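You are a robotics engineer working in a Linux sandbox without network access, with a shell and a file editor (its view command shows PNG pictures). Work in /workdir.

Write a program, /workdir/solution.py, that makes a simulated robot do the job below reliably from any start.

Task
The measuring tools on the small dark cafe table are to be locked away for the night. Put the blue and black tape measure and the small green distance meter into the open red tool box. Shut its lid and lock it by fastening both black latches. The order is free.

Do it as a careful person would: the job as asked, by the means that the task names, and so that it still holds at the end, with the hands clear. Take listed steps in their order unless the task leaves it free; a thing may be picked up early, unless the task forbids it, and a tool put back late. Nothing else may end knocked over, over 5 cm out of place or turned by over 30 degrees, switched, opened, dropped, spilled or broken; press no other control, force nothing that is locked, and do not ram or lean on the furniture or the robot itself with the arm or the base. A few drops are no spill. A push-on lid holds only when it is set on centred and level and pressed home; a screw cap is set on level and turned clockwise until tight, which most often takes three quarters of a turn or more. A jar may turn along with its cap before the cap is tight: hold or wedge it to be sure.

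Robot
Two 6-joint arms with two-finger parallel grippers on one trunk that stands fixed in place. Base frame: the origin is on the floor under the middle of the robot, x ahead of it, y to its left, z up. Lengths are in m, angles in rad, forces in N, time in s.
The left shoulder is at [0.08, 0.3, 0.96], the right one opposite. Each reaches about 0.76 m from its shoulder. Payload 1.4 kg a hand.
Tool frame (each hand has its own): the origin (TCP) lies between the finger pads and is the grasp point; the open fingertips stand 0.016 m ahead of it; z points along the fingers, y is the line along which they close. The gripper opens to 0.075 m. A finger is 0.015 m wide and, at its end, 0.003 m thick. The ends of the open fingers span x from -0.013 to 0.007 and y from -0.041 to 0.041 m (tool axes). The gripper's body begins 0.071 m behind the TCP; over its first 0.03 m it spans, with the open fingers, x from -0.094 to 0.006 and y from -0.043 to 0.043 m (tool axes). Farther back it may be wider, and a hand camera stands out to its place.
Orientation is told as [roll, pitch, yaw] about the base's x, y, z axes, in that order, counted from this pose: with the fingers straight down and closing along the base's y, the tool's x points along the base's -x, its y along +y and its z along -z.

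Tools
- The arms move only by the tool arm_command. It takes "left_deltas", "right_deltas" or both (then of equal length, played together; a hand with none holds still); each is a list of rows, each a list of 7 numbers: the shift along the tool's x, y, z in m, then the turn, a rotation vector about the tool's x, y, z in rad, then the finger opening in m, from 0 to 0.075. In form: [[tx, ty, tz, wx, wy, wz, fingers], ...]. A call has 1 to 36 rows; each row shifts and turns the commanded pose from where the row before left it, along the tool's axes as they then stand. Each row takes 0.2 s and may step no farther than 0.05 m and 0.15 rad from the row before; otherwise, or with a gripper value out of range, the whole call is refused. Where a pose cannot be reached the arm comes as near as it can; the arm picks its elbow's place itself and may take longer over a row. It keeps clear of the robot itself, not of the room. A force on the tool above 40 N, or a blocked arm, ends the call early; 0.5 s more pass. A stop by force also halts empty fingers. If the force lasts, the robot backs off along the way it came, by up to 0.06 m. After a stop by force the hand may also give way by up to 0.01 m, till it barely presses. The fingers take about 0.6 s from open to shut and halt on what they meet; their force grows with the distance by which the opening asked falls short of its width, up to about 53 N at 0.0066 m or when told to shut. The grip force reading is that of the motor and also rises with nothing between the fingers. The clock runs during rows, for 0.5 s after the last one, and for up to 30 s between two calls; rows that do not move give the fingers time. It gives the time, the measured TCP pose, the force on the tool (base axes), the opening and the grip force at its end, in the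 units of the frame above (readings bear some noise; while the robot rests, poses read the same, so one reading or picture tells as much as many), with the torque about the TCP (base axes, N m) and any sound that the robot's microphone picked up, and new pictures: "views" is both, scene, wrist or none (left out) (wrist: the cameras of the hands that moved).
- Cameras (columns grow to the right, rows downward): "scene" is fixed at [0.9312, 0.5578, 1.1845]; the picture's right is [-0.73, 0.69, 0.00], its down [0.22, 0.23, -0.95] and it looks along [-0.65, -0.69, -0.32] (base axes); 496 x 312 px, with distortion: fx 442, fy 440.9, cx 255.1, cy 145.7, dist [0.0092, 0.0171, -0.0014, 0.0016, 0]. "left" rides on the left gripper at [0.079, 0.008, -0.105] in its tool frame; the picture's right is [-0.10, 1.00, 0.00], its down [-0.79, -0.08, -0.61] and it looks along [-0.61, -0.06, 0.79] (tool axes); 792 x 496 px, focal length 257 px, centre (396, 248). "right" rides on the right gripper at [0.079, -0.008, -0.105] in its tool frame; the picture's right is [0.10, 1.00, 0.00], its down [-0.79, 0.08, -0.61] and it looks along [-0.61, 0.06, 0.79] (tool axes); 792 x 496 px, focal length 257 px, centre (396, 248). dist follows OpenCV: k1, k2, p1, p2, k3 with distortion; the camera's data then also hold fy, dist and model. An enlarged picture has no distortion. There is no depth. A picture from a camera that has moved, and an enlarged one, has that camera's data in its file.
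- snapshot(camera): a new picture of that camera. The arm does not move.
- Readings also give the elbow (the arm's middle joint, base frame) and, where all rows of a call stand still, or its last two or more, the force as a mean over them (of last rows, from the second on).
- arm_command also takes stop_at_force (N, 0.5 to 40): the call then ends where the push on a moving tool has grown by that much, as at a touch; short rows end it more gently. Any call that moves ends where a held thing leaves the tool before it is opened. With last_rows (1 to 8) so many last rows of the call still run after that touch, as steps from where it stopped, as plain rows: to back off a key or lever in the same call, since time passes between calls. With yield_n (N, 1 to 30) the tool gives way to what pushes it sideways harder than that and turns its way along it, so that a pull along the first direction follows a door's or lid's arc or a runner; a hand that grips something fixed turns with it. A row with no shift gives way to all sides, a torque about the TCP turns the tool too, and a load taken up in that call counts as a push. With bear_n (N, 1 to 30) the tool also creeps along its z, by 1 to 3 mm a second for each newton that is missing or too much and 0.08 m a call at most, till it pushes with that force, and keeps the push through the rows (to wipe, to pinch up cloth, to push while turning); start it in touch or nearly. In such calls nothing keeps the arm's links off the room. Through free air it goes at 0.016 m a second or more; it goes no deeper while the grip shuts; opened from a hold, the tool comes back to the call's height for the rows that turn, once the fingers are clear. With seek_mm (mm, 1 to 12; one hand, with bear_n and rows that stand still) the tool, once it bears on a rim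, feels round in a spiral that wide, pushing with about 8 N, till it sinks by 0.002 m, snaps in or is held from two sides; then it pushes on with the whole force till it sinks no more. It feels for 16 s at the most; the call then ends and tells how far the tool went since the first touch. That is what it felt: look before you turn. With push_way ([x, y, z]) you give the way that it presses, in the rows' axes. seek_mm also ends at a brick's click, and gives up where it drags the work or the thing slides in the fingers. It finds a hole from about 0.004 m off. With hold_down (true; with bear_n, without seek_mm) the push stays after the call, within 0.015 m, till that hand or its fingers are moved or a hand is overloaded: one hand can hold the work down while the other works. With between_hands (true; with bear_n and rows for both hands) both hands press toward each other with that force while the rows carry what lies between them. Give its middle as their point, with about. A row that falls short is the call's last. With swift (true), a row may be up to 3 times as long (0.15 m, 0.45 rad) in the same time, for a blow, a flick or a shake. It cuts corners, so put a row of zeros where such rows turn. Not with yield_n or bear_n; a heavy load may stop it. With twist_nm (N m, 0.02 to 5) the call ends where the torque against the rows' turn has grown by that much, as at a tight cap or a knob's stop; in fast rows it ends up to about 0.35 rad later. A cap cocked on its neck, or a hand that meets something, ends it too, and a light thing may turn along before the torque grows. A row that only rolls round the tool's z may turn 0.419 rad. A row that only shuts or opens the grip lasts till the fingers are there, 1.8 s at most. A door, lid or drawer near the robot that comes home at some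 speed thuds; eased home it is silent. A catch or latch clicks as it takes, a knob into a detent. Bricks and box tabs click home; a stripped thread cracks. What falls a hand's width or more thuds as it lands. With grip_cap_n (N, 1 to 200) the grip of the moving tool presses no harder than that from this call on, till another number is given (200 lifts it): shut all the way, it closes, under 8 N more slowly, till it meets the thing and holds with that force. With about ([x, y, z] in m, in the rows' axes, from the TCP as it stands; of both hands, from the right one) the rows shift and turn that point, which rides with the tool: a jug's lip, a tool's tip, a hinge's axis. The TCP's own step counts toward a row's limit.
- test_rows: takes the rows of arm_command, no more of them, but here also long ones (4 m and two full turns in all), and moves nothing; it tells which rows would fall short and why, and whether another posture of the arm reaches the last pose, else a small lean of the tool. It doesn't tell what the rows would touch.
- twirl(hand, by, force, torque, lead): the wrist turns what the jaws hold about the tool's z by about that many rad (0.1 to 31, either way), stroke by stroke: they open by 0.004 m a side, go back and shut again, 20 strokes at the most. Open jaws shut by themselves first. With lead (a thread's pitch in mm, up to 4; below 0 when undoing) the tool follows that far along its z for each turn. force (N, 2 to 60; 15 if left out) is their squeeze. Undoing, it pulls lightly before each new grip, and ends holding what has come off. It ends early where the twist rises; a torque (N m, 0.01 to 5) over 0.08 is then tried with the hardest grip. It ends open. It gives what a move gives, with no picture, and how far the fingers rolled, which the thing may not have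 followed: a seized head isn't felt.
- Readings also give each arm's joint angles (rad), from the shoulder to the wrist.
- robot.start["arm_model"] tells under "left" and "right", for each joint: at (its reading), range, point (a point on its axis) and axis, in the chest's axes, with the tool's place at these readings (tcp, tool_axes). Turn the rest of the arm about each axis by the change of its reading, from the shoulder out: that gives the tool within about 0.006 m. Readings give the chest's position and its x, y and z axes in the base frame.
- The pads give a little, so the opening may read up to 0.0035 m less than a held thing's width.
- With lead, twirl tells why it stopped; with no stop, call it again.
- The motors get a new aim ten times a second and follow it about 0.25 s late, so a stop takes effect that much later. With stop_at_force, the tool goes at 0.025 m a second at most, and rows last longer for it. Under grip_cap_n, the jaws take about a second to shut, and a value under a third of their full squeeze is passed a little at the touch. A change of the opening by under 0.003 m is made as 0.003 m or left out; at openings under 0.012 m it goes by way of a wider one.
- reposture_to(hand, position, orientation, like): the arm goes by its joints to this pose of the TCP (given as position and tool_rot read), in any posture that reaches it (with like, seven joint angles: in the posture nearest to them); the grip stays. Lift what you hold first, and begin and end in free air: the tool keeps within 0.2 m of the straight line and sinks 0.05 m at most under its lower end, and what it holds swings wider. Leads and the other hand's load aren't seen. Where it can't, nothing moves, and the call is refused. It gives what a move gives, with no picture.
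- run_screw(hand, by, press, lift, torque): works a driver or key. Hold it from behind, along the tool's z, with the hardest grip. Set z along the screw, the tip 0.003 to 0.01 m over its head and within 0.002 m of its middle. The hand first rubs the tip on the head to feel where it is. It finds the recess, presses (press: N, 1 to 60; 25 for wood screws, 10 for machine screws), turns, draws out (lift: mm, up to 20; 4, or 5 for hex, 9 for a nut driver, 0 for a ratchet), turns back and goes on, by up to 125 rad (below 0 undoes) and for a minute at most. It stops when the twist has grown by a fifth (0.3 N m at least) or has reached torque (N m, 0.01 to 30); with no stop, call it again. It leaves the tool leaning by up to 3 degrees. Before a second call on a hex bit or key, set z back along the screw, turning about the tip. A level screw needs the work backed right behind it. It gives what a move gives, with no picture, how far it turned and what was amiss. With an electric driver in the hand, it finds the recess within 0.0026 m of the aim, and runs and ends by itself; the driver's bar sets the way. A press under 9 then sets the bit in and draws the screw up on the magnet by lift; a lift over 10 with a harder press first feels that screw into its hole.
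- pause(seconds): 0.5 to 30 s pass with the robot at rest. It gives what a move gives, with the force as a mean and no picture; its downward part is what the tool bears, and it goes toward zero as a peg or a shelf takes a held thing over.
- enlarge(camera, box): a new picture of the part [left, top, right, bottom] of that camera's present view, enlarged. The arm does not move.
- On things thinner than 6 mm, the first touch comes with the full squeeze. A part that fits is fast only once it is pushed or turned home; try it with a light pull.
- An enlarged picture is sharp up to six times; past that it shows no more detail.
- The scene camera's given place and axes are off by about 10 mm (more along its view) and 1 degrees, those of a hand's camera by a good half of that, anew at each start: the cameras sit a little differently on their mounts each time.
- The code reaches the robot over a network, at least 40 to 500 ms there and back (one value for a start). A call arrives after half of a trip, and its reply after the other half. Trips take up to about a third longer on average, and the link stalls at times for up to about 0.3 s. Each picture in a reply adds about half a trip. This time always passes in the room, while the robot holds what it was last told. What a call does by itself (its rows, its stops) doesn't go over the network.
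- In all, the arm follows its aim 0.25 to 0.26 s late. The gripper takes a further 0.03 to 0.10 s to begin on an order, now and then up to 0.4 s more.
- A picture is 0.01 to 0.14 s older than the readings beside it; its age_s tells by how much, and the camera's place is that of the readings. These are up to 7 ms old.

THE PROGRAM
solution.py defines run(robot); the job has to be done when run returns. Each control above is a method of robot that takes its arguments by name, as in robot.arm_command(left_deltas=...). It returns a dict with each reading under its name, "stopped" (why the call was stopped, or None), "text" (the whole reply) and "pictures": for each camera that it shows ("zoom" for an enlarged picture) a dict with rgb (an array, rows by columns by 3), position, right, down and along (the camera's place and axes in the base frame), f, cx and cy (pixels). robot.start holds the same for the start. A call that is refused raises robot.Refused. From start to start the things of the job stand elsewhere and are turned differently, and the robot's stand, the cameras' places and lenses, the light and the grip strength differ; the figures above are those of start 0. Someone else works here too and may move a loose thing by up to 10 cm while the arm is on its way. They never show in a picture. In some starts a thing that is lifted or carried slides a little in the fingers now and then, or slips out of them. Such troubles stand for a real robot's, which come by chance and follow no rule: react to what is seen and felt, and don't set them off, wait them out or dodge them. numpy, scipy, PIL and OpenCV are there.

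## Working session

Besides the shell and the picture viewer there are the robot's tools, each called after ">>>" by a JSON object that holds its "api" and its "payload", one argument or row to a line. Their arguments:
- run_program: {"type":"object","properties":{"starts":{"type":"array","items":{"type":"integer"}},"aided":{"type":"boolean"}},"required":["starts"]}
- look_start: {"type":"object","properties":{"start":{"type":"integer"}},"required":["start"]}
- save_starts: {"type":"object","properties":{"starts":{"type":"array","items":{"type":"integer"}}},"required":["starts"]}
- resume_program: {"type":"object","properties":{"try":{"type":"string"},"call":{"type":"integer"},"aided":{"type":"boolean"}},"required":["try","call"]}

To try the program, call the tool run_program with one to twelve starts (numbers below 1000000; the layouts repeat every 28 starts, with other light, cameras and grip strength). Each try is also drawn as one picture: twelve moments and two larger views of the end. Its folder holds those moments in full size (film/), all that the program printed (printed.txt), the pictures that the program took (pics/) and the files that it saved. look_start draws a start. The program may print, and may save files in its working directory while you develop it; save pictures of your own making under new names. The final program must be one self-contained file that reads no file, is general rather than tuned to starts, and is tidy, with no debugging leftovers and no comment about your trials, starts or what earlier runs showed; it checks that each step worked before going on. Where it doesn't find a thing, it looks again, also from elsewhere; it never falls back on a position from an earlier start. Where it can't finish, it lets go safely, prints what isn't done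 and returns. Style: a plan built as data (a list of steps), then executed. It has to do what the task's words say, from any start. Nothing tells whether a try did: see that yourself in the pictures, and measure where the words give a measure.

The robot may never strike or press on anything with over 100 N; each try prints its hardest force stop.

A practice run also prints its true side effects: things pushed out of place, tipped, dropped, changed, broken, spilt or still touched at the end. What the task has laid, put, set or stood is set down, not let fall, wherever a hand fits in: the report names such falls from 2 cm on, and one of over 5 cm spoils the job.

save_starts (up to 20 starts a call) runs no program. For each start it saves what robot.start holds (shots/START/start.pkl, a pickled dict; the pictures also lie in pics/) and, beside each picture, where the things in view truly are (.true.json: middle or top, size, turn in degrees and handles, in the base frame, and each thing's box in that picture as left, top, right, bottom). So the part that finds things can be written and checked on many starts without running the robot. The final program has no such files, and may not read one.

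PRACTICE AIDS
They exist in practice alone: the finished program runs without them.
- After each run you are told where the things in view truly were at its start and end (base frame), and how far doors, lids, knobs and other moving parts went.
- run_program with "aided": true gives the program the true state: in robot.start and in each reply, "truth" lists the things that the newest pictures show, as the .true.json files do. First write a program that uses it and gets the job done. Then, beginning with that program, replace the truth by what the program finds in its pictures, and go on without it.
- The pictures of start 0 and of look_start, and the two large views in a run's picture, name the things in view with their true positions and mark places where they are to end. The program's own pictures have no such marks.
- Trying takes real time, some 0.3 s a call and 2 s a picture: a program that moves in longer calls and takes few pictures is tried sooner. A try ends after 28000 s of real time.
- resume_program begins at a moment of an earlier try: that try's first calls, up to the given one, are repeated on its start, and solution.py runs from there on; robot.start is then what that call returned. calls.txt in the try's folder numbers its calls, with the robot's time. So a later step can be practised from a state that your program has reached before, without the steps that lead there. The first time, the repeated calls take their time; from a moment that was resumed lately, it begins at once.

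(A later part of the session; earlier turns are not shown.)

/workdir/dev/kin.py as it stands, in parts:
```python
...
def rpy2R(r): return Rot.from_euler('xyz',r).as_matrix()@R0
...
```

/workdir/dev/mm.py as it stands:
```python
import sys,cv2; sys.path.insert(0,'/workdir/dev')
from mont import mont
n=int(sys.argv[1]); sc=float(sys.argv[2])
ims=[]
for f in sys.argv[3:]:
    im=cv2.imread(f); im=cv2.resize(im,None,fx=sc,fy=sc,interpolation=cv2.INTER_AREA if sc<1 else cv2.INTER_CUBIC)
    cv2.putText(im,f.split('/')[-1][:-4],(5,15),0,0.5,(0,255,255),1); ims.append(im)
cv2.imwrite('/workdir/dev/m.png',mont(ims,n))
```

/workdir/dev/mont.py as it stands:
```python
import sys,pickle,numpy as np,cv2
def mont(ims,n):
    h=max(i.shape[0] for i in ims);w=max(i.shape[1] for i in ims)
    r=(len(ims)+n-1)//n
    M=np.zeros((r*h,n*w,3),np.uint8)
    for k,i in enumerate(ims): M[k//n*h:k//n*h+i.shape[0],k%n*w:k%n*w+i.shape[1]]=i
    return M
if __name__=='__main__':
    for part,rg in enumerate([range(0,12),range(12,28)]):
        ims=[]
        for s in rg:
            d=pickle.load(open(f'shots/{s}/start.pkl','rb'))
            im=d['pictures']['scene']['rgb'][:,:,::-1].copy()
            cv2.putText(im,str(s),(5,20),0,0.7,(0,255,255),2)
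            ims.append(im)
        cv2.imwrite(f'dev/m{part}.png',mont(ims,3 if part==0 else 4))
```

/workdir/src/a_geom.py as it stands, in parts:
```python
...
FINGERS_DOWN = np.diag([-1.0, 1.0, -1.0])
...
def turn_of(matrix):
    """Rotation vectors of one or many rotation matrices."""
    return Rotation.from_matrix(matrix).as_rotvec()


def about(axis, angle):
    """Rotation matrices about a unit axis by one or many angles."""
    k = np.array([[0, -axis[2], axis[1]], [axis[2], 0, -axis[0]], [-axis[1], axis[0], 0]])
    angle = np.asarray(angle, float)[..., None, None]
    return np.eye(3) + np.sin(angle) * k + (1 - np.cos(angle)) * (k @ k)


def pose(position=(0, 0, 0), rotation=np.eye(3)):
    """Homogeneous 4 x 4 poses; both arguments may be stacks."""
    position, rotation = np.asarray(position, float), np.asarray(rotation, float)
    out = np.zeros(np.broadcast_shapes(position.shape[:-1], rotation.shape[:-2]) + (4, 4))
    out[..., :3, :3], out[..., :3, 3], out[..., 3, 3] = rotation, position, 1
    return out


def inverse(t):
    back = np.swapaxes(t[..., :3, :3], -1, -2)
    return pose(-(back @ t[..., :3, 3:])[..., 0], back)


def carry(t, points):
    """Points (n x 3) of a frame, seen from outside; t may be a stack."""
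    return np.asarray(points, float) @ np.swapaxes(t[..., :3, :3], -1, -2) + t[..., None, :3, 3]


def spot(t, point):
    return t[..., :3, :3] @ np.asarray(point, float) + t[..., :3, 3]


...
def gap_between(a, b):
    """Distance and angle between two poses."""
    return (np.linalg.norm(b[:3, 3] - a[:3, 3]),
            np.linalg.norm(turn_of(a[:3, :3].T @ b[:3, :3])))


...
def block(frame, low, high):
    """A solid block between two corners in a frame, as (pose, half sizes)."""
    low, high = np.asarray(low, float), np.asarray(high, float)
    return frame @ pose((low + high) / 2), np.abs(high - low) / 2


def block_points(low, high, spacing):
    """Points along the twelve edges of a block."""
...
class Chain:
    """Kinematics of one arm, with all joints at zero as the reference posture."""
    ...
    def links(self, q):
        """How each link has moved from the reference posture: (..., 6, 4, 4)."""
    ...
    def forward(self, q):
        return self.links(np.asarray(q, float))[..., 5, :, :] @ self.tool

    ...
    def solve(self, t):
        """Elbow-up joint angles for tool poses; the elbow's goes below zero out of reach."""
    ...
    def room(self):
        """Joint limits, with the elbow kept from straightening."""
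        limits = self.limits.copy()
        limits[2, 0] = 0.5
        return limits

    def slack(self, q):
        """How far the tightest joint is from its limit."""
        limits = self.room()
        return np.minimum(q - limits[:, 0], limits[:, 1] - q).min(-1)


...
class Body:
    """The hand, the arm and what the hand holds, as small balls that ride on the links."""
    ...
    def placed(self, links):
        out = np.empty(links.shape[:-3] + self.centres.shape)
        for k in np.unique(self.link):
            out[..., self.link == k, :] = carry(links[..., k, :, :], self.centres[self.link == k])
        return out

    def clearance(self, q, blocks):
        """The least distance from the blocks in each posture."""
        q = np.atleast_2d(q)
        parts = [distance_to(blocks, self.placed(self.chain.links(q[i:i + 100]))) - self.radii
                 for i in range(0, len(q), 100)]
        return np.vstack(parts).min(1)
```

View /workdir/dev/m.png

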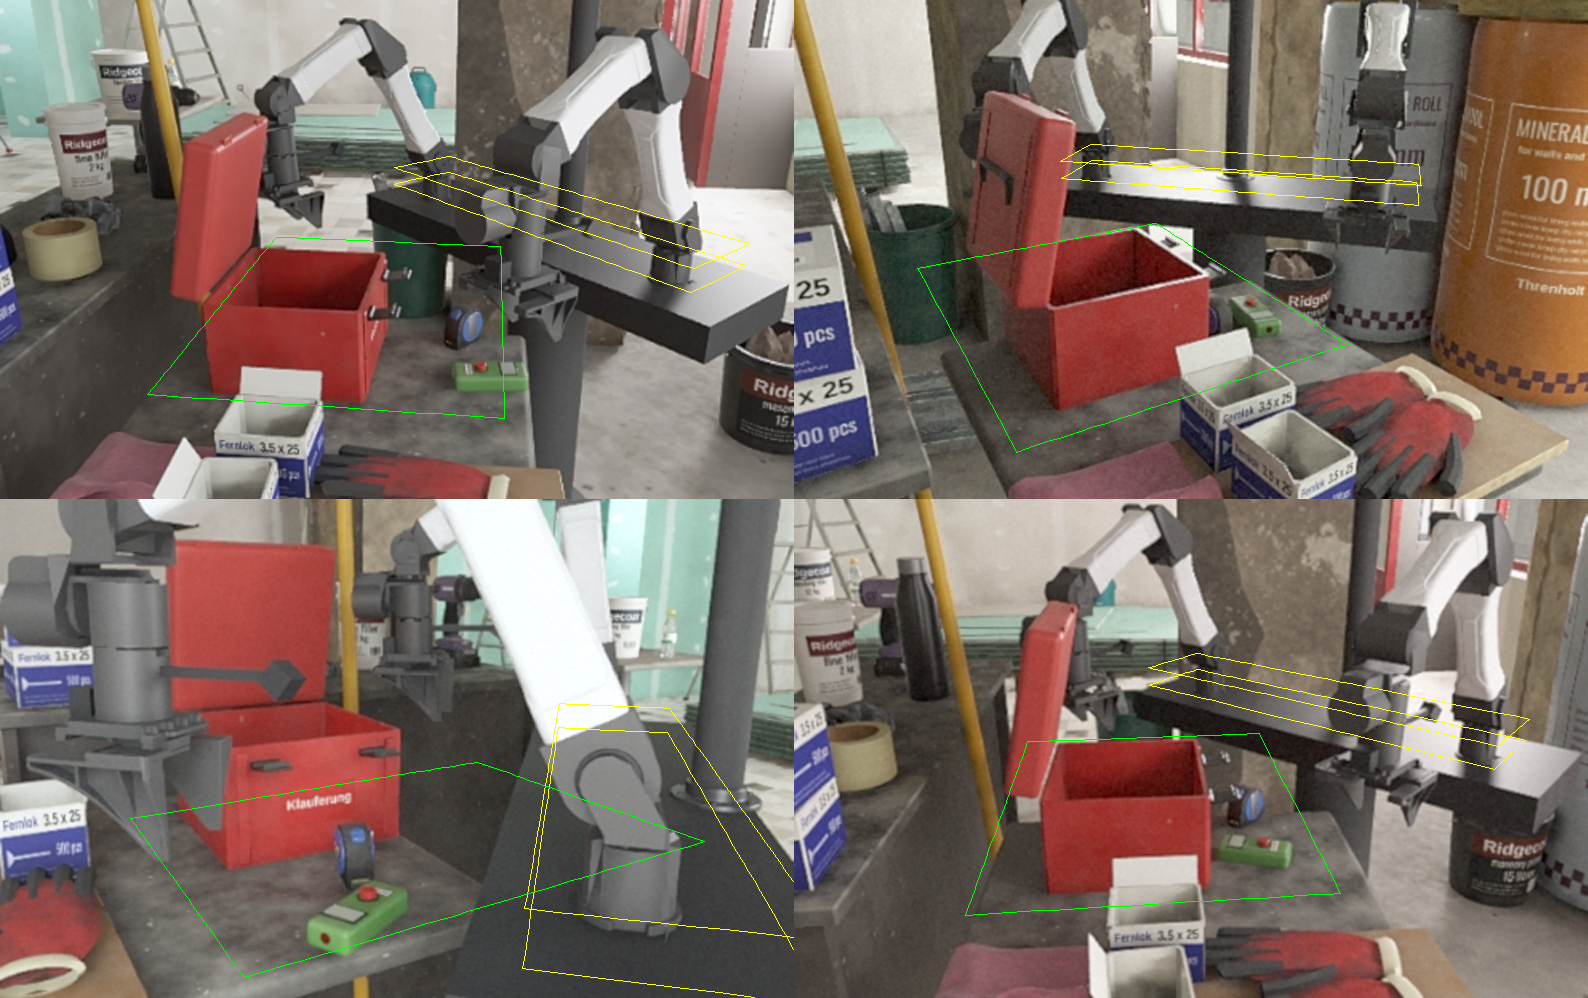

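```bash
cd /workdir; cat > dev/t6.py <<'E'
import sys,pickle,json; sys.path.insert(0,'src'); sys.path.insert(0,'dev')
from a_geom import *
np.set_printoptions(precision=3,suppress=True)
def P(s): return pickle.load(open(f'shots/{s}/start.pkl','rb'))['pictures']['scene']
def ray(pic,u,v): return pic['along']+pic['right']*(u-pic['cx'])/pic['f']+pic['down']*(v-pic['cy'])/pic['f']
def hit(pic,u,v,z,S=1.6):
    r=ray(pic,u/S,v/S);return pic['position']+r*(z-pic['position'][2])/r[2]
p=P(9)
for z in (0.85,0.86,0.87): print(z,hit(p,707,322,z),hit(p,787,278,z),hit(p,367,195,z),hit(p,705,362,z-0.06),hit(P(25),1540-794,795-499,z),hit(P(25),1133-794,700-499,z),hit(P(6),447,499,z),hit(P(6),520,150,z))
F=inverse(pose((0.53,-0.078,0.735),about(Z,np.radians(135))))
d=pickle.load(open('shots/0/start.pkl','rb'))['pictures']
r=d['right']
print('table corner',spot(F,hit(r,383,273,0.735,1)),spot(F,hit(r,790,12,0.735,1)))
L=pickle.load(open('runs/003_start0/log.pkl','rb'));l=L[2]['pictures']['left']
print(spot(F,hit(l,262,110,0.735,1)),spot(F,hit(l,575,93,0.735,1)),spot(F,hit(l,538,270,0.752,1)))
# broom: intersect two planes
def plane(pic,a,b,S,shift):
    n=np.cross(ray(pic,a[0]/S,a[1]/S),ray(pic,b[0]/S,b[1]/S));n/=np.linalg.norm(n);return n,n@(pic['position']+shift)
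pl=[plane(r,(362,112),(140,490),1,0),plane(P(25),(925-794,0),(995-794,345),1.6,0),plane(P(6),(345,10),(360,490),1.6,np.array([0.035,0.035,0])),plane(P(2),(25,100),(100,370),1.6,np.array([-0.071,0,0]))]
for z in (0.5,0.8,1.0,1.2,1.4):
    A=np.array([n[:2] for n,c in pl]);b=np.array([c-n[2]*z for n,c in pl]);xy=np.linalg.lstsq(A,b,rcond=None)[0]
    print('broom',z,xy,spot(F,[*xy,z]),A@xy-b)
E
python3 dev/t6.py
```

```text
0.85 [0.172 0.439 0.85 ] [-0.078  0.438  0.85 ] [ 0.201 -0.376  0.85 ] [0.178 0.449 0.79 ] [0.151 0.459 0.85 ] [ 0.2   -0.352  0.85 ] [0.163 0.406 0.85 ] [ 0.302 -1.88   0.85 ]
0.86 [0.191 0.449 0.86 ] [-0.054  0.447  0.86 ] [ 0.22  -0.349  0.86 ] [0.195 0.457 0.8  ] [0.174 0.464 0.86 ] [ 0.222 -0.329  0.86 ] [0.16  0.421 0.86 ] [ 0.293 -1.771  0.86 ]
0.87 [0.21  0.458 0.87 ] [-0.03   0.457  0.87 ] [ 0.238 -0.323  0.87 ] [0.212 0.465 0.81 ] [0.198 0.468 0.87 ] [ 0.245 -0.307  0.87 ] [0.157 0.437 0.87 ] [ 0.285 -1.662  0.87 ]
table corner [-0.176  0.148  0.   ] [0.224 0.154 0.   ]
[0.366 0.115 0.   ] [ 0.345 -0.273  0.   ] [ 0.086 -0.27   0.017]
broom 0.5 [ 0.531 -0.443] [-0.259  0.258 -0.235] [ 0.001  0.022 -0.006 -0.019]
broom 0.8 [ 0.547 -0.457] [-0.28   0.256  0.065] [ 0.006  0.021  0.    -0.022]
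broom 1.0 [ 0.557 -0.467] [-0.294  0.256  0.265] [ 0.01   0.02   0.005 -0.024]
broom 1.2 [ 0.568 -0.476] [-0.308  0.255  0.465] [ 0.014  0.019  0.009 -0.026]
broom 1.4 [ 0.578 -0.486] [-0.322  0.254  0.665] [ 0.018  0.018  0.013 -0.028]
```

```bash
cd /workdir; cat > dev/t7.py <<'E'
import sys,pickle,time,json; sys.path.insert(0,'src')
from a_geom import *
np.set_printoptions(precision=2,suppress=True,linewidth=170)
d=pickle.load(open('shots/0/start.pkl','rb'))
rng=np.random.default_rng(0)
CH={h:Chain(d['arm_model'][h],d['chest position']) for h in ('left','right')}
def world(c,lid=78):
    F=pose((c[0],c[1],0.735),about(Z,np.radians(135)))
    B=[block(F,(0.116,-.12,0),(0.12,.12,.15)),block(F,(-0.116,-.12,0),(-0.12,.12,.15)),block(F,(-.12,0.116,0),(.12,0.12,.15)),block(F,(-.12,-0.116,0),(.12,-0.12,.15))]
    L=F@pose((-0.12,0,0.151),about(Y,-np.radians(lid)))
    B.append(block(L,(0,-.12,0),(.246,.12,.052)))
    for s in(-1,1): B.append(block(F,(0.12,s*0.072-.016,0.122),(0.17,s*0.072+.016,0.142)))
    return F,B
HALF={'meter':np.array([.0575,.025,.014]),'tape':np.array([.036,.016,.0335])}
def grasp(kind,phi,flip=0,rho=0): return pose((0,0,0.008),about(Z,flip)@about(X,rho)@FINGERS_DOWN@about(Y,phi))
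from functools import lru_cache
@lru_cache(None)
def place(h,c,kind,phi,maxroll):
    C=CH[h];F,B=world(c);half=HALF[kind];G=grasp(kind,phi)
    body=Body(C,2*half[1]+0.01,carry(inverse(G),block_points(-half,half,0.012)))
    mu=np.zeros(5);sd=np.array([.04,.04,2,maxroll/1.2,0.1]);best=(-1,mu,mu)
    for it in range(12):
        x=mu+sd*rng.standard_normal((20000 if it==0 else 200,5));x[:,3]=x[:,3].clip(-maxroll,maxroll);x[:,4]=x[:,4].clip(-.12,.12)
        R=about(Z,x[:,2])@about(X,x[:,3])@about(Y,x[:,4]);ext=np.abs(R)@half
        x[:,:2]=x[:,:2].clip(-.11+ext[:,:2],.11-ext[:,:2])
        T=F@pose(np.c_[x[:,:2],0.004+ext[:,2]],R)@G
        q=C.solve(T);sl=C.slack(q)
        k=np.where(sl>0.03)[0][:1500]
        if not len(k): continue
        sc=body.clearance(q[k],B);o=np.argmax(sc)
        if sc[o]>best[0]: best=(sc[o],x[k[o]],q[k[o]])
        mu=best[1];sd=np.array([.015,.015,.25,.1,.08])*0.8**it
    return best
for s in range(28):
    T={t['name']:t for c in ('scene','left','right') for t in json.load(open(f'shots/{s}/pics/000_{c}.true.json'))['things']}
    c=tuple(T['red tool box']['centre'][:2]);F,B=world(c)
    B.append(block(np.eye(4),(-.12,-.43,.77),(.15,.43,.845)))
    O={'tape':pose(T['tape measure']['centre'],about(Z,np.radians(T['tape measure']['yaw']))),'meter':pose(T['laser distance meter']['centre'],about(Z,np.radians(T['laser distance meter']['yaw']+90)))}
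    line=f'{s} {c} '
    for kind in ('tape','meter'):
        other=[(O['meter'],HALF['meter'])] if kind=='tape' else []
        for h in ('left','right'):
            C=CH[h];body=Body(C,min(0.075,2*HALF[kind][1]+0.025));best=(-1,)
            for phi in (-0.45,-0.3,-0.15,0,0.15,0.3,0.45,0.6):
                pl=place(h,c,kind,phi,0.42 if kind=='meter' else 0.3)
                for flip in (0,np.pi):
                    for rho in (0,-0.1,0.1,-0.2,0.2):
                        q=C.solve(O[kind]@grasp(kind,phi,flip,rho))
                        if C.slack(q)<0.03: continue
                        cl=body.clearance(q,B+other)[0]
                        sc=min(cl,pl[0])-0.02*abs(rho)
                        if sc>best[0]: best=(sc,phi,rho,cl,pl[0],pl[1][3])
            line+=f'| {kind[0]}{h[0].upper()} '+('   --- none ---       ' if best[0]==-1 else '%5.2f %4.1f pk%3d pl%3d %5.2f'%(best[1],best[2],best[3]*1000,best[4]*1000,best[5]))
    print(line)
E
time python3 dev/t7.py
```

```text
0 (0.53, -0.078) | tL  0.00  0.0 pk 15 pl 19  0.23| tR -0.15  0.0 pk 24 pl 23 -0.09| mL -0.30  0.0 pk 34 pl 17  0.42| mR  0.15  0.0 pk 35 pl 22 -0.37
1 (0.53, -0.078) | tL -0.45 -0.1 pk -4 pl 21 -0.30| tR  0.60  0.0 pk 29 pl 26 -0.20| mL  0.60  0.0 pk 71 pl 25 -0.21| mR -0.45  0.0 pk 31 pl 18  0.12
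2 (0.601, -0.078) | tL  0.45  0.0 pk  4 pl  4  0.30| tR -0.45 -0.2 pk -8 pl 20 -0.30| mL -0.45  0.0 pk 24 pl  8 -0.42| mR -0.45  0.0 pk 24 pl 18  0.17
3 (0.495, -0.113) | tL  0.60  0.2 pk 37 pl 33 -0.12| tR  0.15  0.0 pk 15 pl 30 -0.30| mL  0.00 -0.1 pk  7 pl 17 -0.37| mR  0.00 -0.1 pk  9 pl 23 -0.16
4 (0.53, -0.078) | tL  0.45  0.1 pk 35 pl 33  0.19| tR  0.15 -0.2 pk 12 pl 27 -0.13| mL  0.45  0.0 pk 50 pl 24  0.18| mR    --- none ---       
5 (0.566, -0.113) | tL -0.45  0.0 pk-10 pl  8 -0.30| tR  0.60 -0.1 pk 27 pl 27 -0.20| mL  0.00  0.0 pk 11 pl 10  0.42| mR  0.45  0.0 pk 27 pl 23 -0.13
6 (0.495, -0.113) | tL -0.45 -0.2 pk  2 pl 21 -0.29| tR  0.30  0.0 pk 22 pl 29 -0.30| mL  0.60  0.0 pk 97 pl 24  0.33| mR -0.45  0.0 pk 72 pl 17 -0.12
7 (0.53, -0.007) | tL  0.45  0.0 pk 24 pl 30  0.10| tR  0.00 -0.2 pk  9 pl 24 -0.30| mL  0.45  0.0 pk 56 pl 26  0.00| mR -0.45  0.0 pk 39 pl 18 -0.00
8 (0.495, -0.042) | tL  0.60  0.1 pk  7 pl 32  0.25| tR -0.15  0.0 pk -6 pl 23 -0.10| mL  0.45  0.0 pk 46 pl 25 -0.09| mR -0.15  0.0 pk 19 pl 20 -0.03
9 (0.566, -0.042) | tL  0.45 -0.1 pk 42 pl 32  0.14| tR -0.45 -0.2 pk 21 pl 21  0.20| mL -0.45  0.0 pk 78 pl 17  0.38| mR    --- none ---       
10 (0.53, -0.078) | tL  0.60  0.1 pk 30 pl 32  0.24| tR  0.30 -0.2 pk -2 pl 28 -0.17| mL -0.30  0.0 pk 52 pl 17  0.42| mR -0.45  0.0 pk 39 pl 18  0.12
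11 (0.53, -0.078) | tL -0.45  0.0 pk  6 pl 21 -0.30| tR  0.30  0.0 pk 13 pl 28 -0.17| mL  0.45  0.0 pk 41 pl 24  0.18| mR -0.45  0.0 pk 22 pl 18  0.12
12 (0.495, -0.113) | tL  0.30  0.0 pk 10 pl 32  0.13| tR  0.00 -0.2 pk  8 pl 22  0.00| mL  0.60  0.0 pk122 pl 24  0.33| mR -0.45  0.0 pk 77 pl 17 -0.12
13 (0.53, -0.078) | tL -0.45 -0.2 pk  0 pl 21 -0.30| tR -0.45 -0.2 pk  0 pl 22  0.30| mL  0.60  0.0 pk 59 pl 25 -0.21| mR -0.45  0.0 pk 33 pl 18  0.12
14 (0.53, -0.078) | tL  0.15 -0.1 pk 22 pl 27  0.22| tR  0.15  0.0 pk 25 pl 27 -0.13| mL  0.60  0.0 pk 61 pl 25 -0.21| mR -0.45  0.0 pk 45 pl 18  0.12
15 (0.53, -0.078) | tL  0.15  0.0 pk 35 pl 27  0.22| tR  0.15  0.0 pk 35 pl 27 -0.13| mL -0.15  0.0 pk  3 pl 13 -0.40| mR  0.60  0.0 pk 35 pl 17 -0.32
16 (0.53, -0.078) | tL  0.00  0.0 pk 37 pl 19  0.23| tR  0.15  0.0 pk 31 pl 27 -0.13| mL  0.60  0.2 pk 23 pl 25 -0.21| mR -0.30 -0.1 pk  6 pl 17 -0.09
17 (0.53, -0.078) | tL  0.15 -0.1 pk 25 pl 27  0.22| tR -0.45 -0.1 pk 21 pl 22  0.30| mL  0.60  0.0 pk 63 pl 25 -0.21| mR -0.45  0.0 pk 81 pl 18  0.12
18 (0.566, -0.113) | tL  0.00 -0.1 pk -9 pl  1  0.30| tR  0.60  0.2 pk 28 pl 27 -0.20| mL  0.00  0.0 pk 35 pl 10  0.42| mR -0.45  0.0 pk 82 pl 18 -0.38
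19 (0.566, -0.042) | tL  0.45  0.0 pk 11 pl 32  0.14| tR -0.30  0.0 pk 11 pl 20 -0.30| mL  0.15 -0.2 pk 22 pl 23  0.38| mR -0.45  0.0 pk  3 pl 18 -0.34
20 (0.53, -0.078) | tL  0.45  0.0 pk 35 pl 33  0.19| tR -0.15 -0.1 pk 23 pl 23 -0.09| mL  0.45  0.0 pk 49 pl 24  0.18| mR -0.45  0.0 pk 22 pl 18  0.12
21 (0.53, -0.078) | tL  0.30  0.0 pk 15 pl 33  0.12| tR  0.15 -0.2 pk 12 pl 27 -0.13| mL  0.60  0.0 pk 93 pl 25 -0.21| mR -0.45  0.0 pk 54 pl 18  0.12
22 (0.566, -0.113) | tL -0.45  0.0 pk 24 pl  8 -0.30| tR  0.15  0.0 pk 59 pl 30 -0.30| mL  0.00  0.0 pk 22 pl 10  0.42| mR -0.45  0.0 pk 16 pl 18 -0.38
23 (0.495, -0.113) | tL -0.45  0.0 pk -9 pl 21 -0.29| tR  0.60  0.0 pk 32 pl 26 -0.21| mL -0.15 -0.1 pk  0 pl 14 -0.42| mR  0.30  0.2 pk 29 pl 24 -0.24
24 (0.495, -0.042) | tL  0.15  0.0 pk 34 pl 27  0.08| tR  0.15  0.0 pk 34 pl 28 -0.30| mL  0.45  0.0 pk 83 pl 25 -0.09| mR -0.45  0.0 pk 47 pl 18  0.33
25 (0.53, -0.078) | tL  0.60  0.0 pk 24 pl 32  0.24| tR -0.45  0.0 pk -7 pl 22  0.30| mL -0.30  0.1 pk -2 pl 17  0.42| mR -0.30  0.1 pk -2 pl 17 -0.09
26 (0.566, -0.042) | tL  0.60  0.0 pk 37 pl 32  0.28| tR  0.00 -0.2 pk 10 pl 22 -0.30| mL  0.30  0.0 pk 41 pl 24  0.17| mR -0.30 -0.2 pk  5 pl 17 -0.40
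27 (0.566, -0.113) | tL -0.45  0.0 pk 31 pl  8 -0.30| tR -0.15  0.0 pk 33 pl 20 -0.20| mL -0.30  0.0 pk  8 pl  9  0.42| mR  0.30 -0.1 pk 29 pl 22 -0.09
real	0m20.009s
user	0m19.335s
sys	0m0.855s
```

```bash
cd /workdir
cat > dev/collect.py <<'E'
import sys,pickle,time; sys.path.insert(0,'/workdir/src'); sys.path.insert(0,'/workdir/dev')
from a_geom import *
from xl import rpy2R
rng=np.random.default_rng(1)
def search(cost,mu,sd,rounds=14,count=60):
    best=(cost(mu[None])[0],mu)
    for _ in range(rounds):
        x=mu+sd*rng.standard_normal((count,len(mu)));c=cost(x);o=np.argsort(c)[:count//6]
        if c[o[0]]<best[0]: best=(c[o[0]],x[o[0]])
        mu=x[o].mean(0);sd=0.6*sd+0.4*x[o].std(0)
    return best
def bez(ctrl,n):
    t=np.linspace(0,1,n)[:,None];k=np.arange(5)
    return (np.array([1,4,6,4,1])*t**k*(1-t)**(4-k))@ctrl
def transit(body,B,q0,q1):
    lim=body.chain.room()+[0.03,-0.03]
    def ctrl(x): return np.concatenate([np.broadcast_to(q0,(len(x),1,6)),np.clip(x.reshape(-1,3,6),*lim.T),np.broadcast_to(q1,(len(x),1,6))],1)
    def cost(x):
        Q=bez(ctrl(x),16);c=body.clearance(Q.reshape(-1,6),B).reshape(len(x),-1)
        return (np.maximum(0.04-c,0)**2).sum(1)*300+np.linalg.norm(np.diff(Q,axis=1)*[.4,.4,.3,.2,.15,.1],axis=2).sum(1)
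    mu=np.linspace(q0,q1,5)[1:4].ravel()
    if body.clearance(bez(ctrl(mu[None]),30)[0],B).min()<0.035: mu=search(cost,mu,np.full(18,0.3))[1]
    Q=bez(ctrl(mu[None]),60)[0];return Q,body.clearance(Q,B).min()
def run(robot):
    S=robot.start;log=[S]
    T={t['name']:t for t in S['truth']}
    c=T['red tool box']['centre'];F=pose((c[0],c[1],0.735),about(Z,np.radians(135)))
    B=[block(F,(-.12,-.12,0),(.12,.12,.15)),block(F@pose((-0.12,0,0.151),about(Y,-np.radians(78))),(0,-.12,0),(.246,.12,.07)),block(F,(.12,-.09,.12),(.17,.09,.145)),
       block(F,(-.2,-.6,-.05),(.4,.15,.07)),block(F,(-.3,-.6,0),(.1,-.24,.2)),block(F,(-.5,-.5,0),(-.2,.5,.6)),block(np.eye(4),(-.12,-.43,.77),(.15,.43,.845))]
    CH={h:Chain(S['arm_model'][h],S['chest position']) for h in('left','right')}
    last=S
    for h in CH:
        C=CH[h];body=Body(C,0.075);o='left' if h=='right' else 'right'
        qo=np.array(last[o+'_joint angles'])[C.used];pts=Body(CH[o],0.075).placed(CH[o].links(qo))
        BB=B+[block(np.eye(4),pts.min(0)-.02,pts.max(0)+.02)]
        cam=inverse(pose(S[h+'_position'],rpy2R(S[h+'_tool_rot'])))@pose(S['pictures'][h]['position'],np.c_[S['pictures'][h]['right'],S['pictures'][h]['down'],S['pictures'][h]['along']])
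        q=rng.uniform([0,-0.3,0.6,-0.5,0.9,-1.9],[1.2,1.2,2.3,1.45,2.2,1.9],(30000,6));Tq=C.forward(q)
        P=carry(inverse(Tq@cam)@F,[(x,y,z) for x in(-.12,.12) for y in(-.12,.12) for z in(0,.15)])
        u=P[...,:2]/P[...,2:]*257+[396,248]
        vis=((P[...,2]>0.05)&(u[...,0]>0)&(u[...,0]<792)&(u[...,1]>0)&((u[...,1]<240)|((u[...,1]<400)&(np.abs(u[...,0]-396)>(u[...,1]-240)*1.2+70))|((u[...,1]<370)&(np.abs(u[...,0]-396)<60)))).sum(1)
        ok=(vis>=7)&(Tq[:,2,2]<-0.45)&(np.linalg.norm(Tq[:,:2,3]-F[:2,3],axis=1)<0.33)&(Tq[:,0,3]>0.28)
        q=q[ok];q=q[body.clearance(q,BB)>0.04];print(h,len(q))
        pick=[0]
        for _ in range(11): pick.append(np.argmax(np.min(np.linalg.norm((q[:,None]-q[pick])*[1,1,1,1,1,.4],axis=2),1)))
        todo=list(q[pick]);cur=np.array(S[h+'_joint angles'])[C.used];home=cur.copy();cmd=C.forward(cur)
        while True:
            end=not todo
            nxt=home if end else todo.pop(int(np.argmin([np.linalg.norm(a-cur) for a in todo])))
            Q,cl=transit(body,BB,cur,nxt)
            if cl<0.02 and not end: print('skip',cl);continue
            if cl<0.01: break
            Ts=C.forward(Q);rows=[]
            for i,t in enumerate(Ts):
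                if i+1<len(Ts):
                    d,a=gap_between(cmd,Ts[i+1])
                    if d<0.04 and a<0.14: continue
                st=inverse(cmd)@t;rows.append([*map(float,st[:3,3]),*map(float,turn_of(st[:3,:3])),0.075]);cmd=t
            for i in range(0,len(rows),34):
                fin=i+34>=len(rows)
                last=robot.arm_command(**{h+'_deltas':rows[i:i+34]+[[0]*6+[0.075]]*(2 if fin else 0)},views='wrist' if fin and not end else 'none')
                if last['stopped'] or 'reach' in last['text']: print(last['stopped'],[l for l in last['text'].split('\n') if 'reach' in l]);cmd=C.forward(np.array(last[h+'_joint angles'])[C.used])
            last['q_cmd']=nxt;last['hand']=h;log.append(last);cur=nxt
            if end: break
    pickle.dump(log,open('log.pkl','wb'))
E
cat > solution.py <<'E'
import sys
sys.path.insert(0,'/workdir/dev')
from collect import run
E
```

```text
(no output)
```

>>> {"api": "run_program", "payload": {
  "starts": [0,2,7],
  "aided": true
}}

```text
start 0: the program ran to its end; ended at 47 s after 14 calls; force stops 0; side effects: none; picture: runs/005_start0/film.png
truly, at the start (base frame, m): tape measure middle [0.264, 0.06, 0.768], turned 178.0 degrees; laser distance meter middle [0.328, 0.107, 0.749], turned -135.0 degrees; red tool box lid middle [0.615, -0.162, 1.009], turned to 78.0 degrees (shut 0.0, open 100.0); red tool box first latch middle [0.477, 0.077, 0.863], turned to 80.0 degrees (shut 0.0, open 80.0); red tool box second latch middle [0.375, -0.024, 0.863], turned to 80.0 degrees (shut 0.0, open 80.0); measure key middle [0.317, 0.118, 0.768], slid to -0.0 (shut 0.0, open 0.004); work glove middle [0.614, 0.3, 0.764]; red tool box middle [0.53, -0.078, 0.81], turned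 -135.0 degrees; work glove middle [0.692, 0.379, 0.764]; open screw box middle [0.715, 0.164, 0.809], turned 135.0 degrees; chipboard offcut middle [0.732, 0.279, 0.743], turned 137.0 degrees; masking tape roll middle [0.806, -0.396, 0.888], turned 135.0 degrees; masking tape roll middle [0.806, -0.396, 0.924], turned 135.0 degrees; open screw box middle [0.82, 0.242, 0.804], turned -130.0 degrees; black flask middle [0.507, -0.709, 1.015], turned 135.0 degrees; crumpled cloth middle [0.723, -0.595, 0.902], turned 165.0 degrees
truly, at the end (base frame, m): tape measure middle [0.264, 0.06, 0.768], turned 178.0 degrees; laser distance meter middle [0.328, 0.107, 0.749], turned -135.0 degrees; red tool box lid middle [0.615, -0.162, 1.009], turned to 78.0 degrees (shut 0.0, open 100.0); red tool box first latch middle [0.477, 0.077, 0.863], turned to 80.0 degrees (shut 0.0, open 80.0); red tool box second latch middle [0.375, -0.024, 0.863], turned to 80.0 degrees (shut 0.0, open 80.0); measure key middle [0.317, 0.118, 0.768], slid to -0.0 (shut 0.0, open 0.004); work glove middle [0.614, 0.3, 0.764]; red tool box middle [0.53, -0.078, 0.81], turned -135.0 degrees; work glove middle [0.692, 0.379, 0.764]; open screw box middle [0.715, 0.164, 0.809], turned 135.0 degrees; chipboard offcut middle [0.732, 0.279, 0.743], turned 137.0 degrees; masking tape roll middle [0.806, -0.396, 0.888], turned 135.0 degrees; masking tape roll middle [0.806, -0.396, 0.924], turned 135.0 degrees; open screw box middle [0.82, 0.242, 0.804], turned -130.0 degrees; black flask middle [0.507, -0.709, 1.015], turned 135.0 degrees; crumpled cloth middle [0.723, -0.595, 0.902], turned 165.0 degrees
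truly, parts that move: red tool box lid turns from 0 (shut) to 100 (open) degrees: 78 at the start, 78 to 78 on the way, 78 at the end; red tool box first latch turns from 0 (shut) to 80 (open) degrees: 80 at the start, 80 to 80 on the way, 80 at the end; red tool box second latch turns from 0 (shut) to 80 (open) degrees: 80 at the start, 80 to 80 on the way, 80 at the end; measure key slides from 0 (shut) to 4 (open) mm: -0 at the start, -0 to -0 on the way, -0 at the end
left 1011
right 639
skip 0.010895422041416171
skip 0.010895422041416171
skip 0.010895422041416171
skip 0.010895422041416171
skip 0.010895422041416171
skip 0.010895422041416171
skip 0.010895422041416171
skip 0.010895422041416171
skip 0.010895422041416171
skip 0.010895422041416171
skip 0.010895422041416171
skip 0.010895422041416171

start 2: the program ran to its end; ended at 86 s after 26 calls; force stops 0; side effects: none; picture: runs/005_start2/film.png
truly, at the start (base frame, m): tape measure middle [0.497, 0.069, 0.768], turned -116.0 degrees; laser distance meter middle [0.438, 0.132, 0.749], turned -55.0 degrees; red tool box lid middle [0.686, -0.162, 1.009], turned to 78.0 degrees (shut 0.0, open 100.0); red tool box first latch middle [0.548, 0.077, 0.863], turned to 80.0 degrees (shut 0.0, open 80.0); red tool box second latch middle [0.446, -0.024, 0.863], turned to 80.0 degrees (shut 0.0, open 80.0); measure key middle [0.426, 0.123, 0.768], slid to -0.0 (shut 0.0, open 0.004); work glove middle [0.685, 0.3, 0.764]; red tool box middle [0.601, -0.078, 0.81], turned -135.0 degrees; work glove middle [0.763, 0.379, 0.764]; open screw box middle [0.786, 0.164, 0.809], turned 135.0 degrees; chipboard offcut middle [0.803, 0.279, 0.743], turned 137.0 degrees
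truly, at the end (base frame, m): tape measure middle [0.497, 0.069, 0.768], turned -116.0 degrees; laser distance meter middle [0.438, 0.132, 0.749], turned -55.0 degrees; red tool box lid middle [0.686, -0.162, 1.009], turned to 78.0 degrees (shut 0.0, open 100.0); red tool box first latch middle [0.548, 0.077, 0.863], turned to 80.0 degrees (shut 0.0, open 80.0); red tool box second latch middle [0.446, -0.024, 0.863], turned to 80.0 degrees (shut 0.0, open 80.0); measure key middle [0.426, 0.123, 0.768], slid to -0.0 (shut 0.0, open 0.004); work glove middle [0.685, 0.3, 0.764]; red tool box middle [0.601, -0.078, 0.81], turned -135.0 degrees; work glove middle [0.763, 0.379, 0.764]; open screw box middle [0.786, 0.164, 0.809], turned 135.0 degrees; chipboard offcut middle [0.803, 0.279, 0.743], turned 137.0 degrees
truly, parts that move: red tool box lid turns from 0 (shut) to 100 (open) degrees: 78 at the start, 78 to 78 on the way, 78 at the end; red tool box first latch turns from 0 (shut) to 80 (open) degrees: 80 at the start, 80 to 80 on the way, 80 at the end; red tool box second latch turns from 0 (shut) to 80 (open) degrees: 80 at the start, 80 to 80 on the way, 80 at the end; measure key slides from 0 (shut) to 4 (open) mm: -0 at the start, -0 to -0 on the way, -0 at the end
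left 1114
right 998

start 7: the program ran to its end; ended at 40 s after 13 calls; force stops 0; side effects: none; picture: runs/005_start7/film.png
truly, at the start (base frame, m): tape measure middle [0.321, 0.082, 0.768], turned -143.0 degrees; laser distance meter middle [0.348, 0.195, 0.749], turned -47.0 degrees; red tool box lid middle [0.615, -0.092, 1.009], turned to 78.0 degrees (shut 0.0, open 100.0); red tool box first latch middle [0.477, 0.148, 0.863], turned to 80.0 degrees (shut 0.0, open 80.0); red tool box second latch middle [0.375, 0.046, 0.863], turned to 80.0 degrees (shut 0.0, open 80.0); measure key middle [0.337, 0.185, 0.768], slid to -0.0 (shut 0.0, open 0.004); work glove middle [0.614, 0.371, 0.764]; red tool box middle [0.53, -0.007, 0.81], turned -135.0 degrees; open screw box middle [0.715, 0.235, 0.809], turned 135.0 degrees; work glove middle [0.692, 0.45, 0.764]; chipboard offcut middle [0.732, 0.35, 0.743], turned 137.0 degrees; black flask middle [0.507, -0.639, 1.015], turned 135.0 degrees; crumpled cloth middle [0.723, -0.524, 0.902], turned 165.0 degrees; open screw box middle [0.82, 0.313, 0.804], turned -130.0 degrees
truly, at the end (base frame, m): tape measure middle [0.321, 0.082, 0.768], turned -143.0 degrees; red tool box top [0.53, -0.007, 0.741], turned -135.0 degrees; laser distance meter middle [0.348, 0.195, 0.749], turned -47.0 degrees; red tool box lid middle [0.615, -0.092, 1.009], turned to 78.0 degrees (shut 0.0, open 100.0); red tool box first latch middle [0.477, 0.148, 0.863], turned to 80.0 degrees (shut 0.0, open 80.0); red tool box second latch middle [0.375, 0.046, 0.863], turned to 80.0 degrees (shut 0.0, open 80.0); measure key middle [0.337, 0.185, 0.768], slid to -0.0 (shut 0.0, open 0.004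); work glove middle [0.614, 0.371, 0.764]; red tool box middle [0.53, -0.007, 0.81], turned -135.0 degrees; open screw box middle [0.715, 0.235, 0.809], turned 135.0 degrees; work glove middle [0.692, 0.45, 0.764]; chipboard offcut middle [0.732, 0.35, 0.743], turned 137.0 degrees; black flask middle [0.507, -0.639, 1.015], turned 135.0 degrees; crumpled cloth middle [0.723, -0.524, 0.902], turned 165.0 degrees; masking tape roll middle [0.806, -0.325, 0.888], turned 135.0 degrees; masking tape roll middle [0.806, -0.325, 0.924], turned 135.0 degrees
truly, parts that move: red tool box lid turns from 0 (shut) to 100 (open) degrees: 78 at the start, 78 to 78 on the way, 78 at the end; red tool box first latch turns from 0 (shut) to 80 (open) degrees: 80 at the start, 80 to 80 on the way, 80 at the end; red tool box second latch turns from 0 (shut) to 80 (open) degrees: 80 at the start, 80 to 80 on the way, 80 at the end; measure key slides from 0 (shut) to 4 (open) mm: -0 at the start, -0 to -0 on the way, -0 at the end
left 918
right 692
skip -0.03629733777046203
skip -0.03629733777046203
skip -0.03629733777046203
skip -0.03629733777046203
skip -0.03629733777046203
skip -0.03629733777046203
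skip -0.03629733777046203
skip -0.03629733777046203
skip -0.03629733777046203
skip -0.03629733777046203
skip -0.03629733777046203
skip -0.03629733777046203
```

```bash
cd /workdir; ls runs; cd runs/005_start0/pics; python3 /workdir/dev/mm.py 4 0.5 $(ls *_left.png | tail -8) $(ls *_right.png | tail -8)
```

```text
003_start0
004_start0
005_start0
005_start2
005_start7
```

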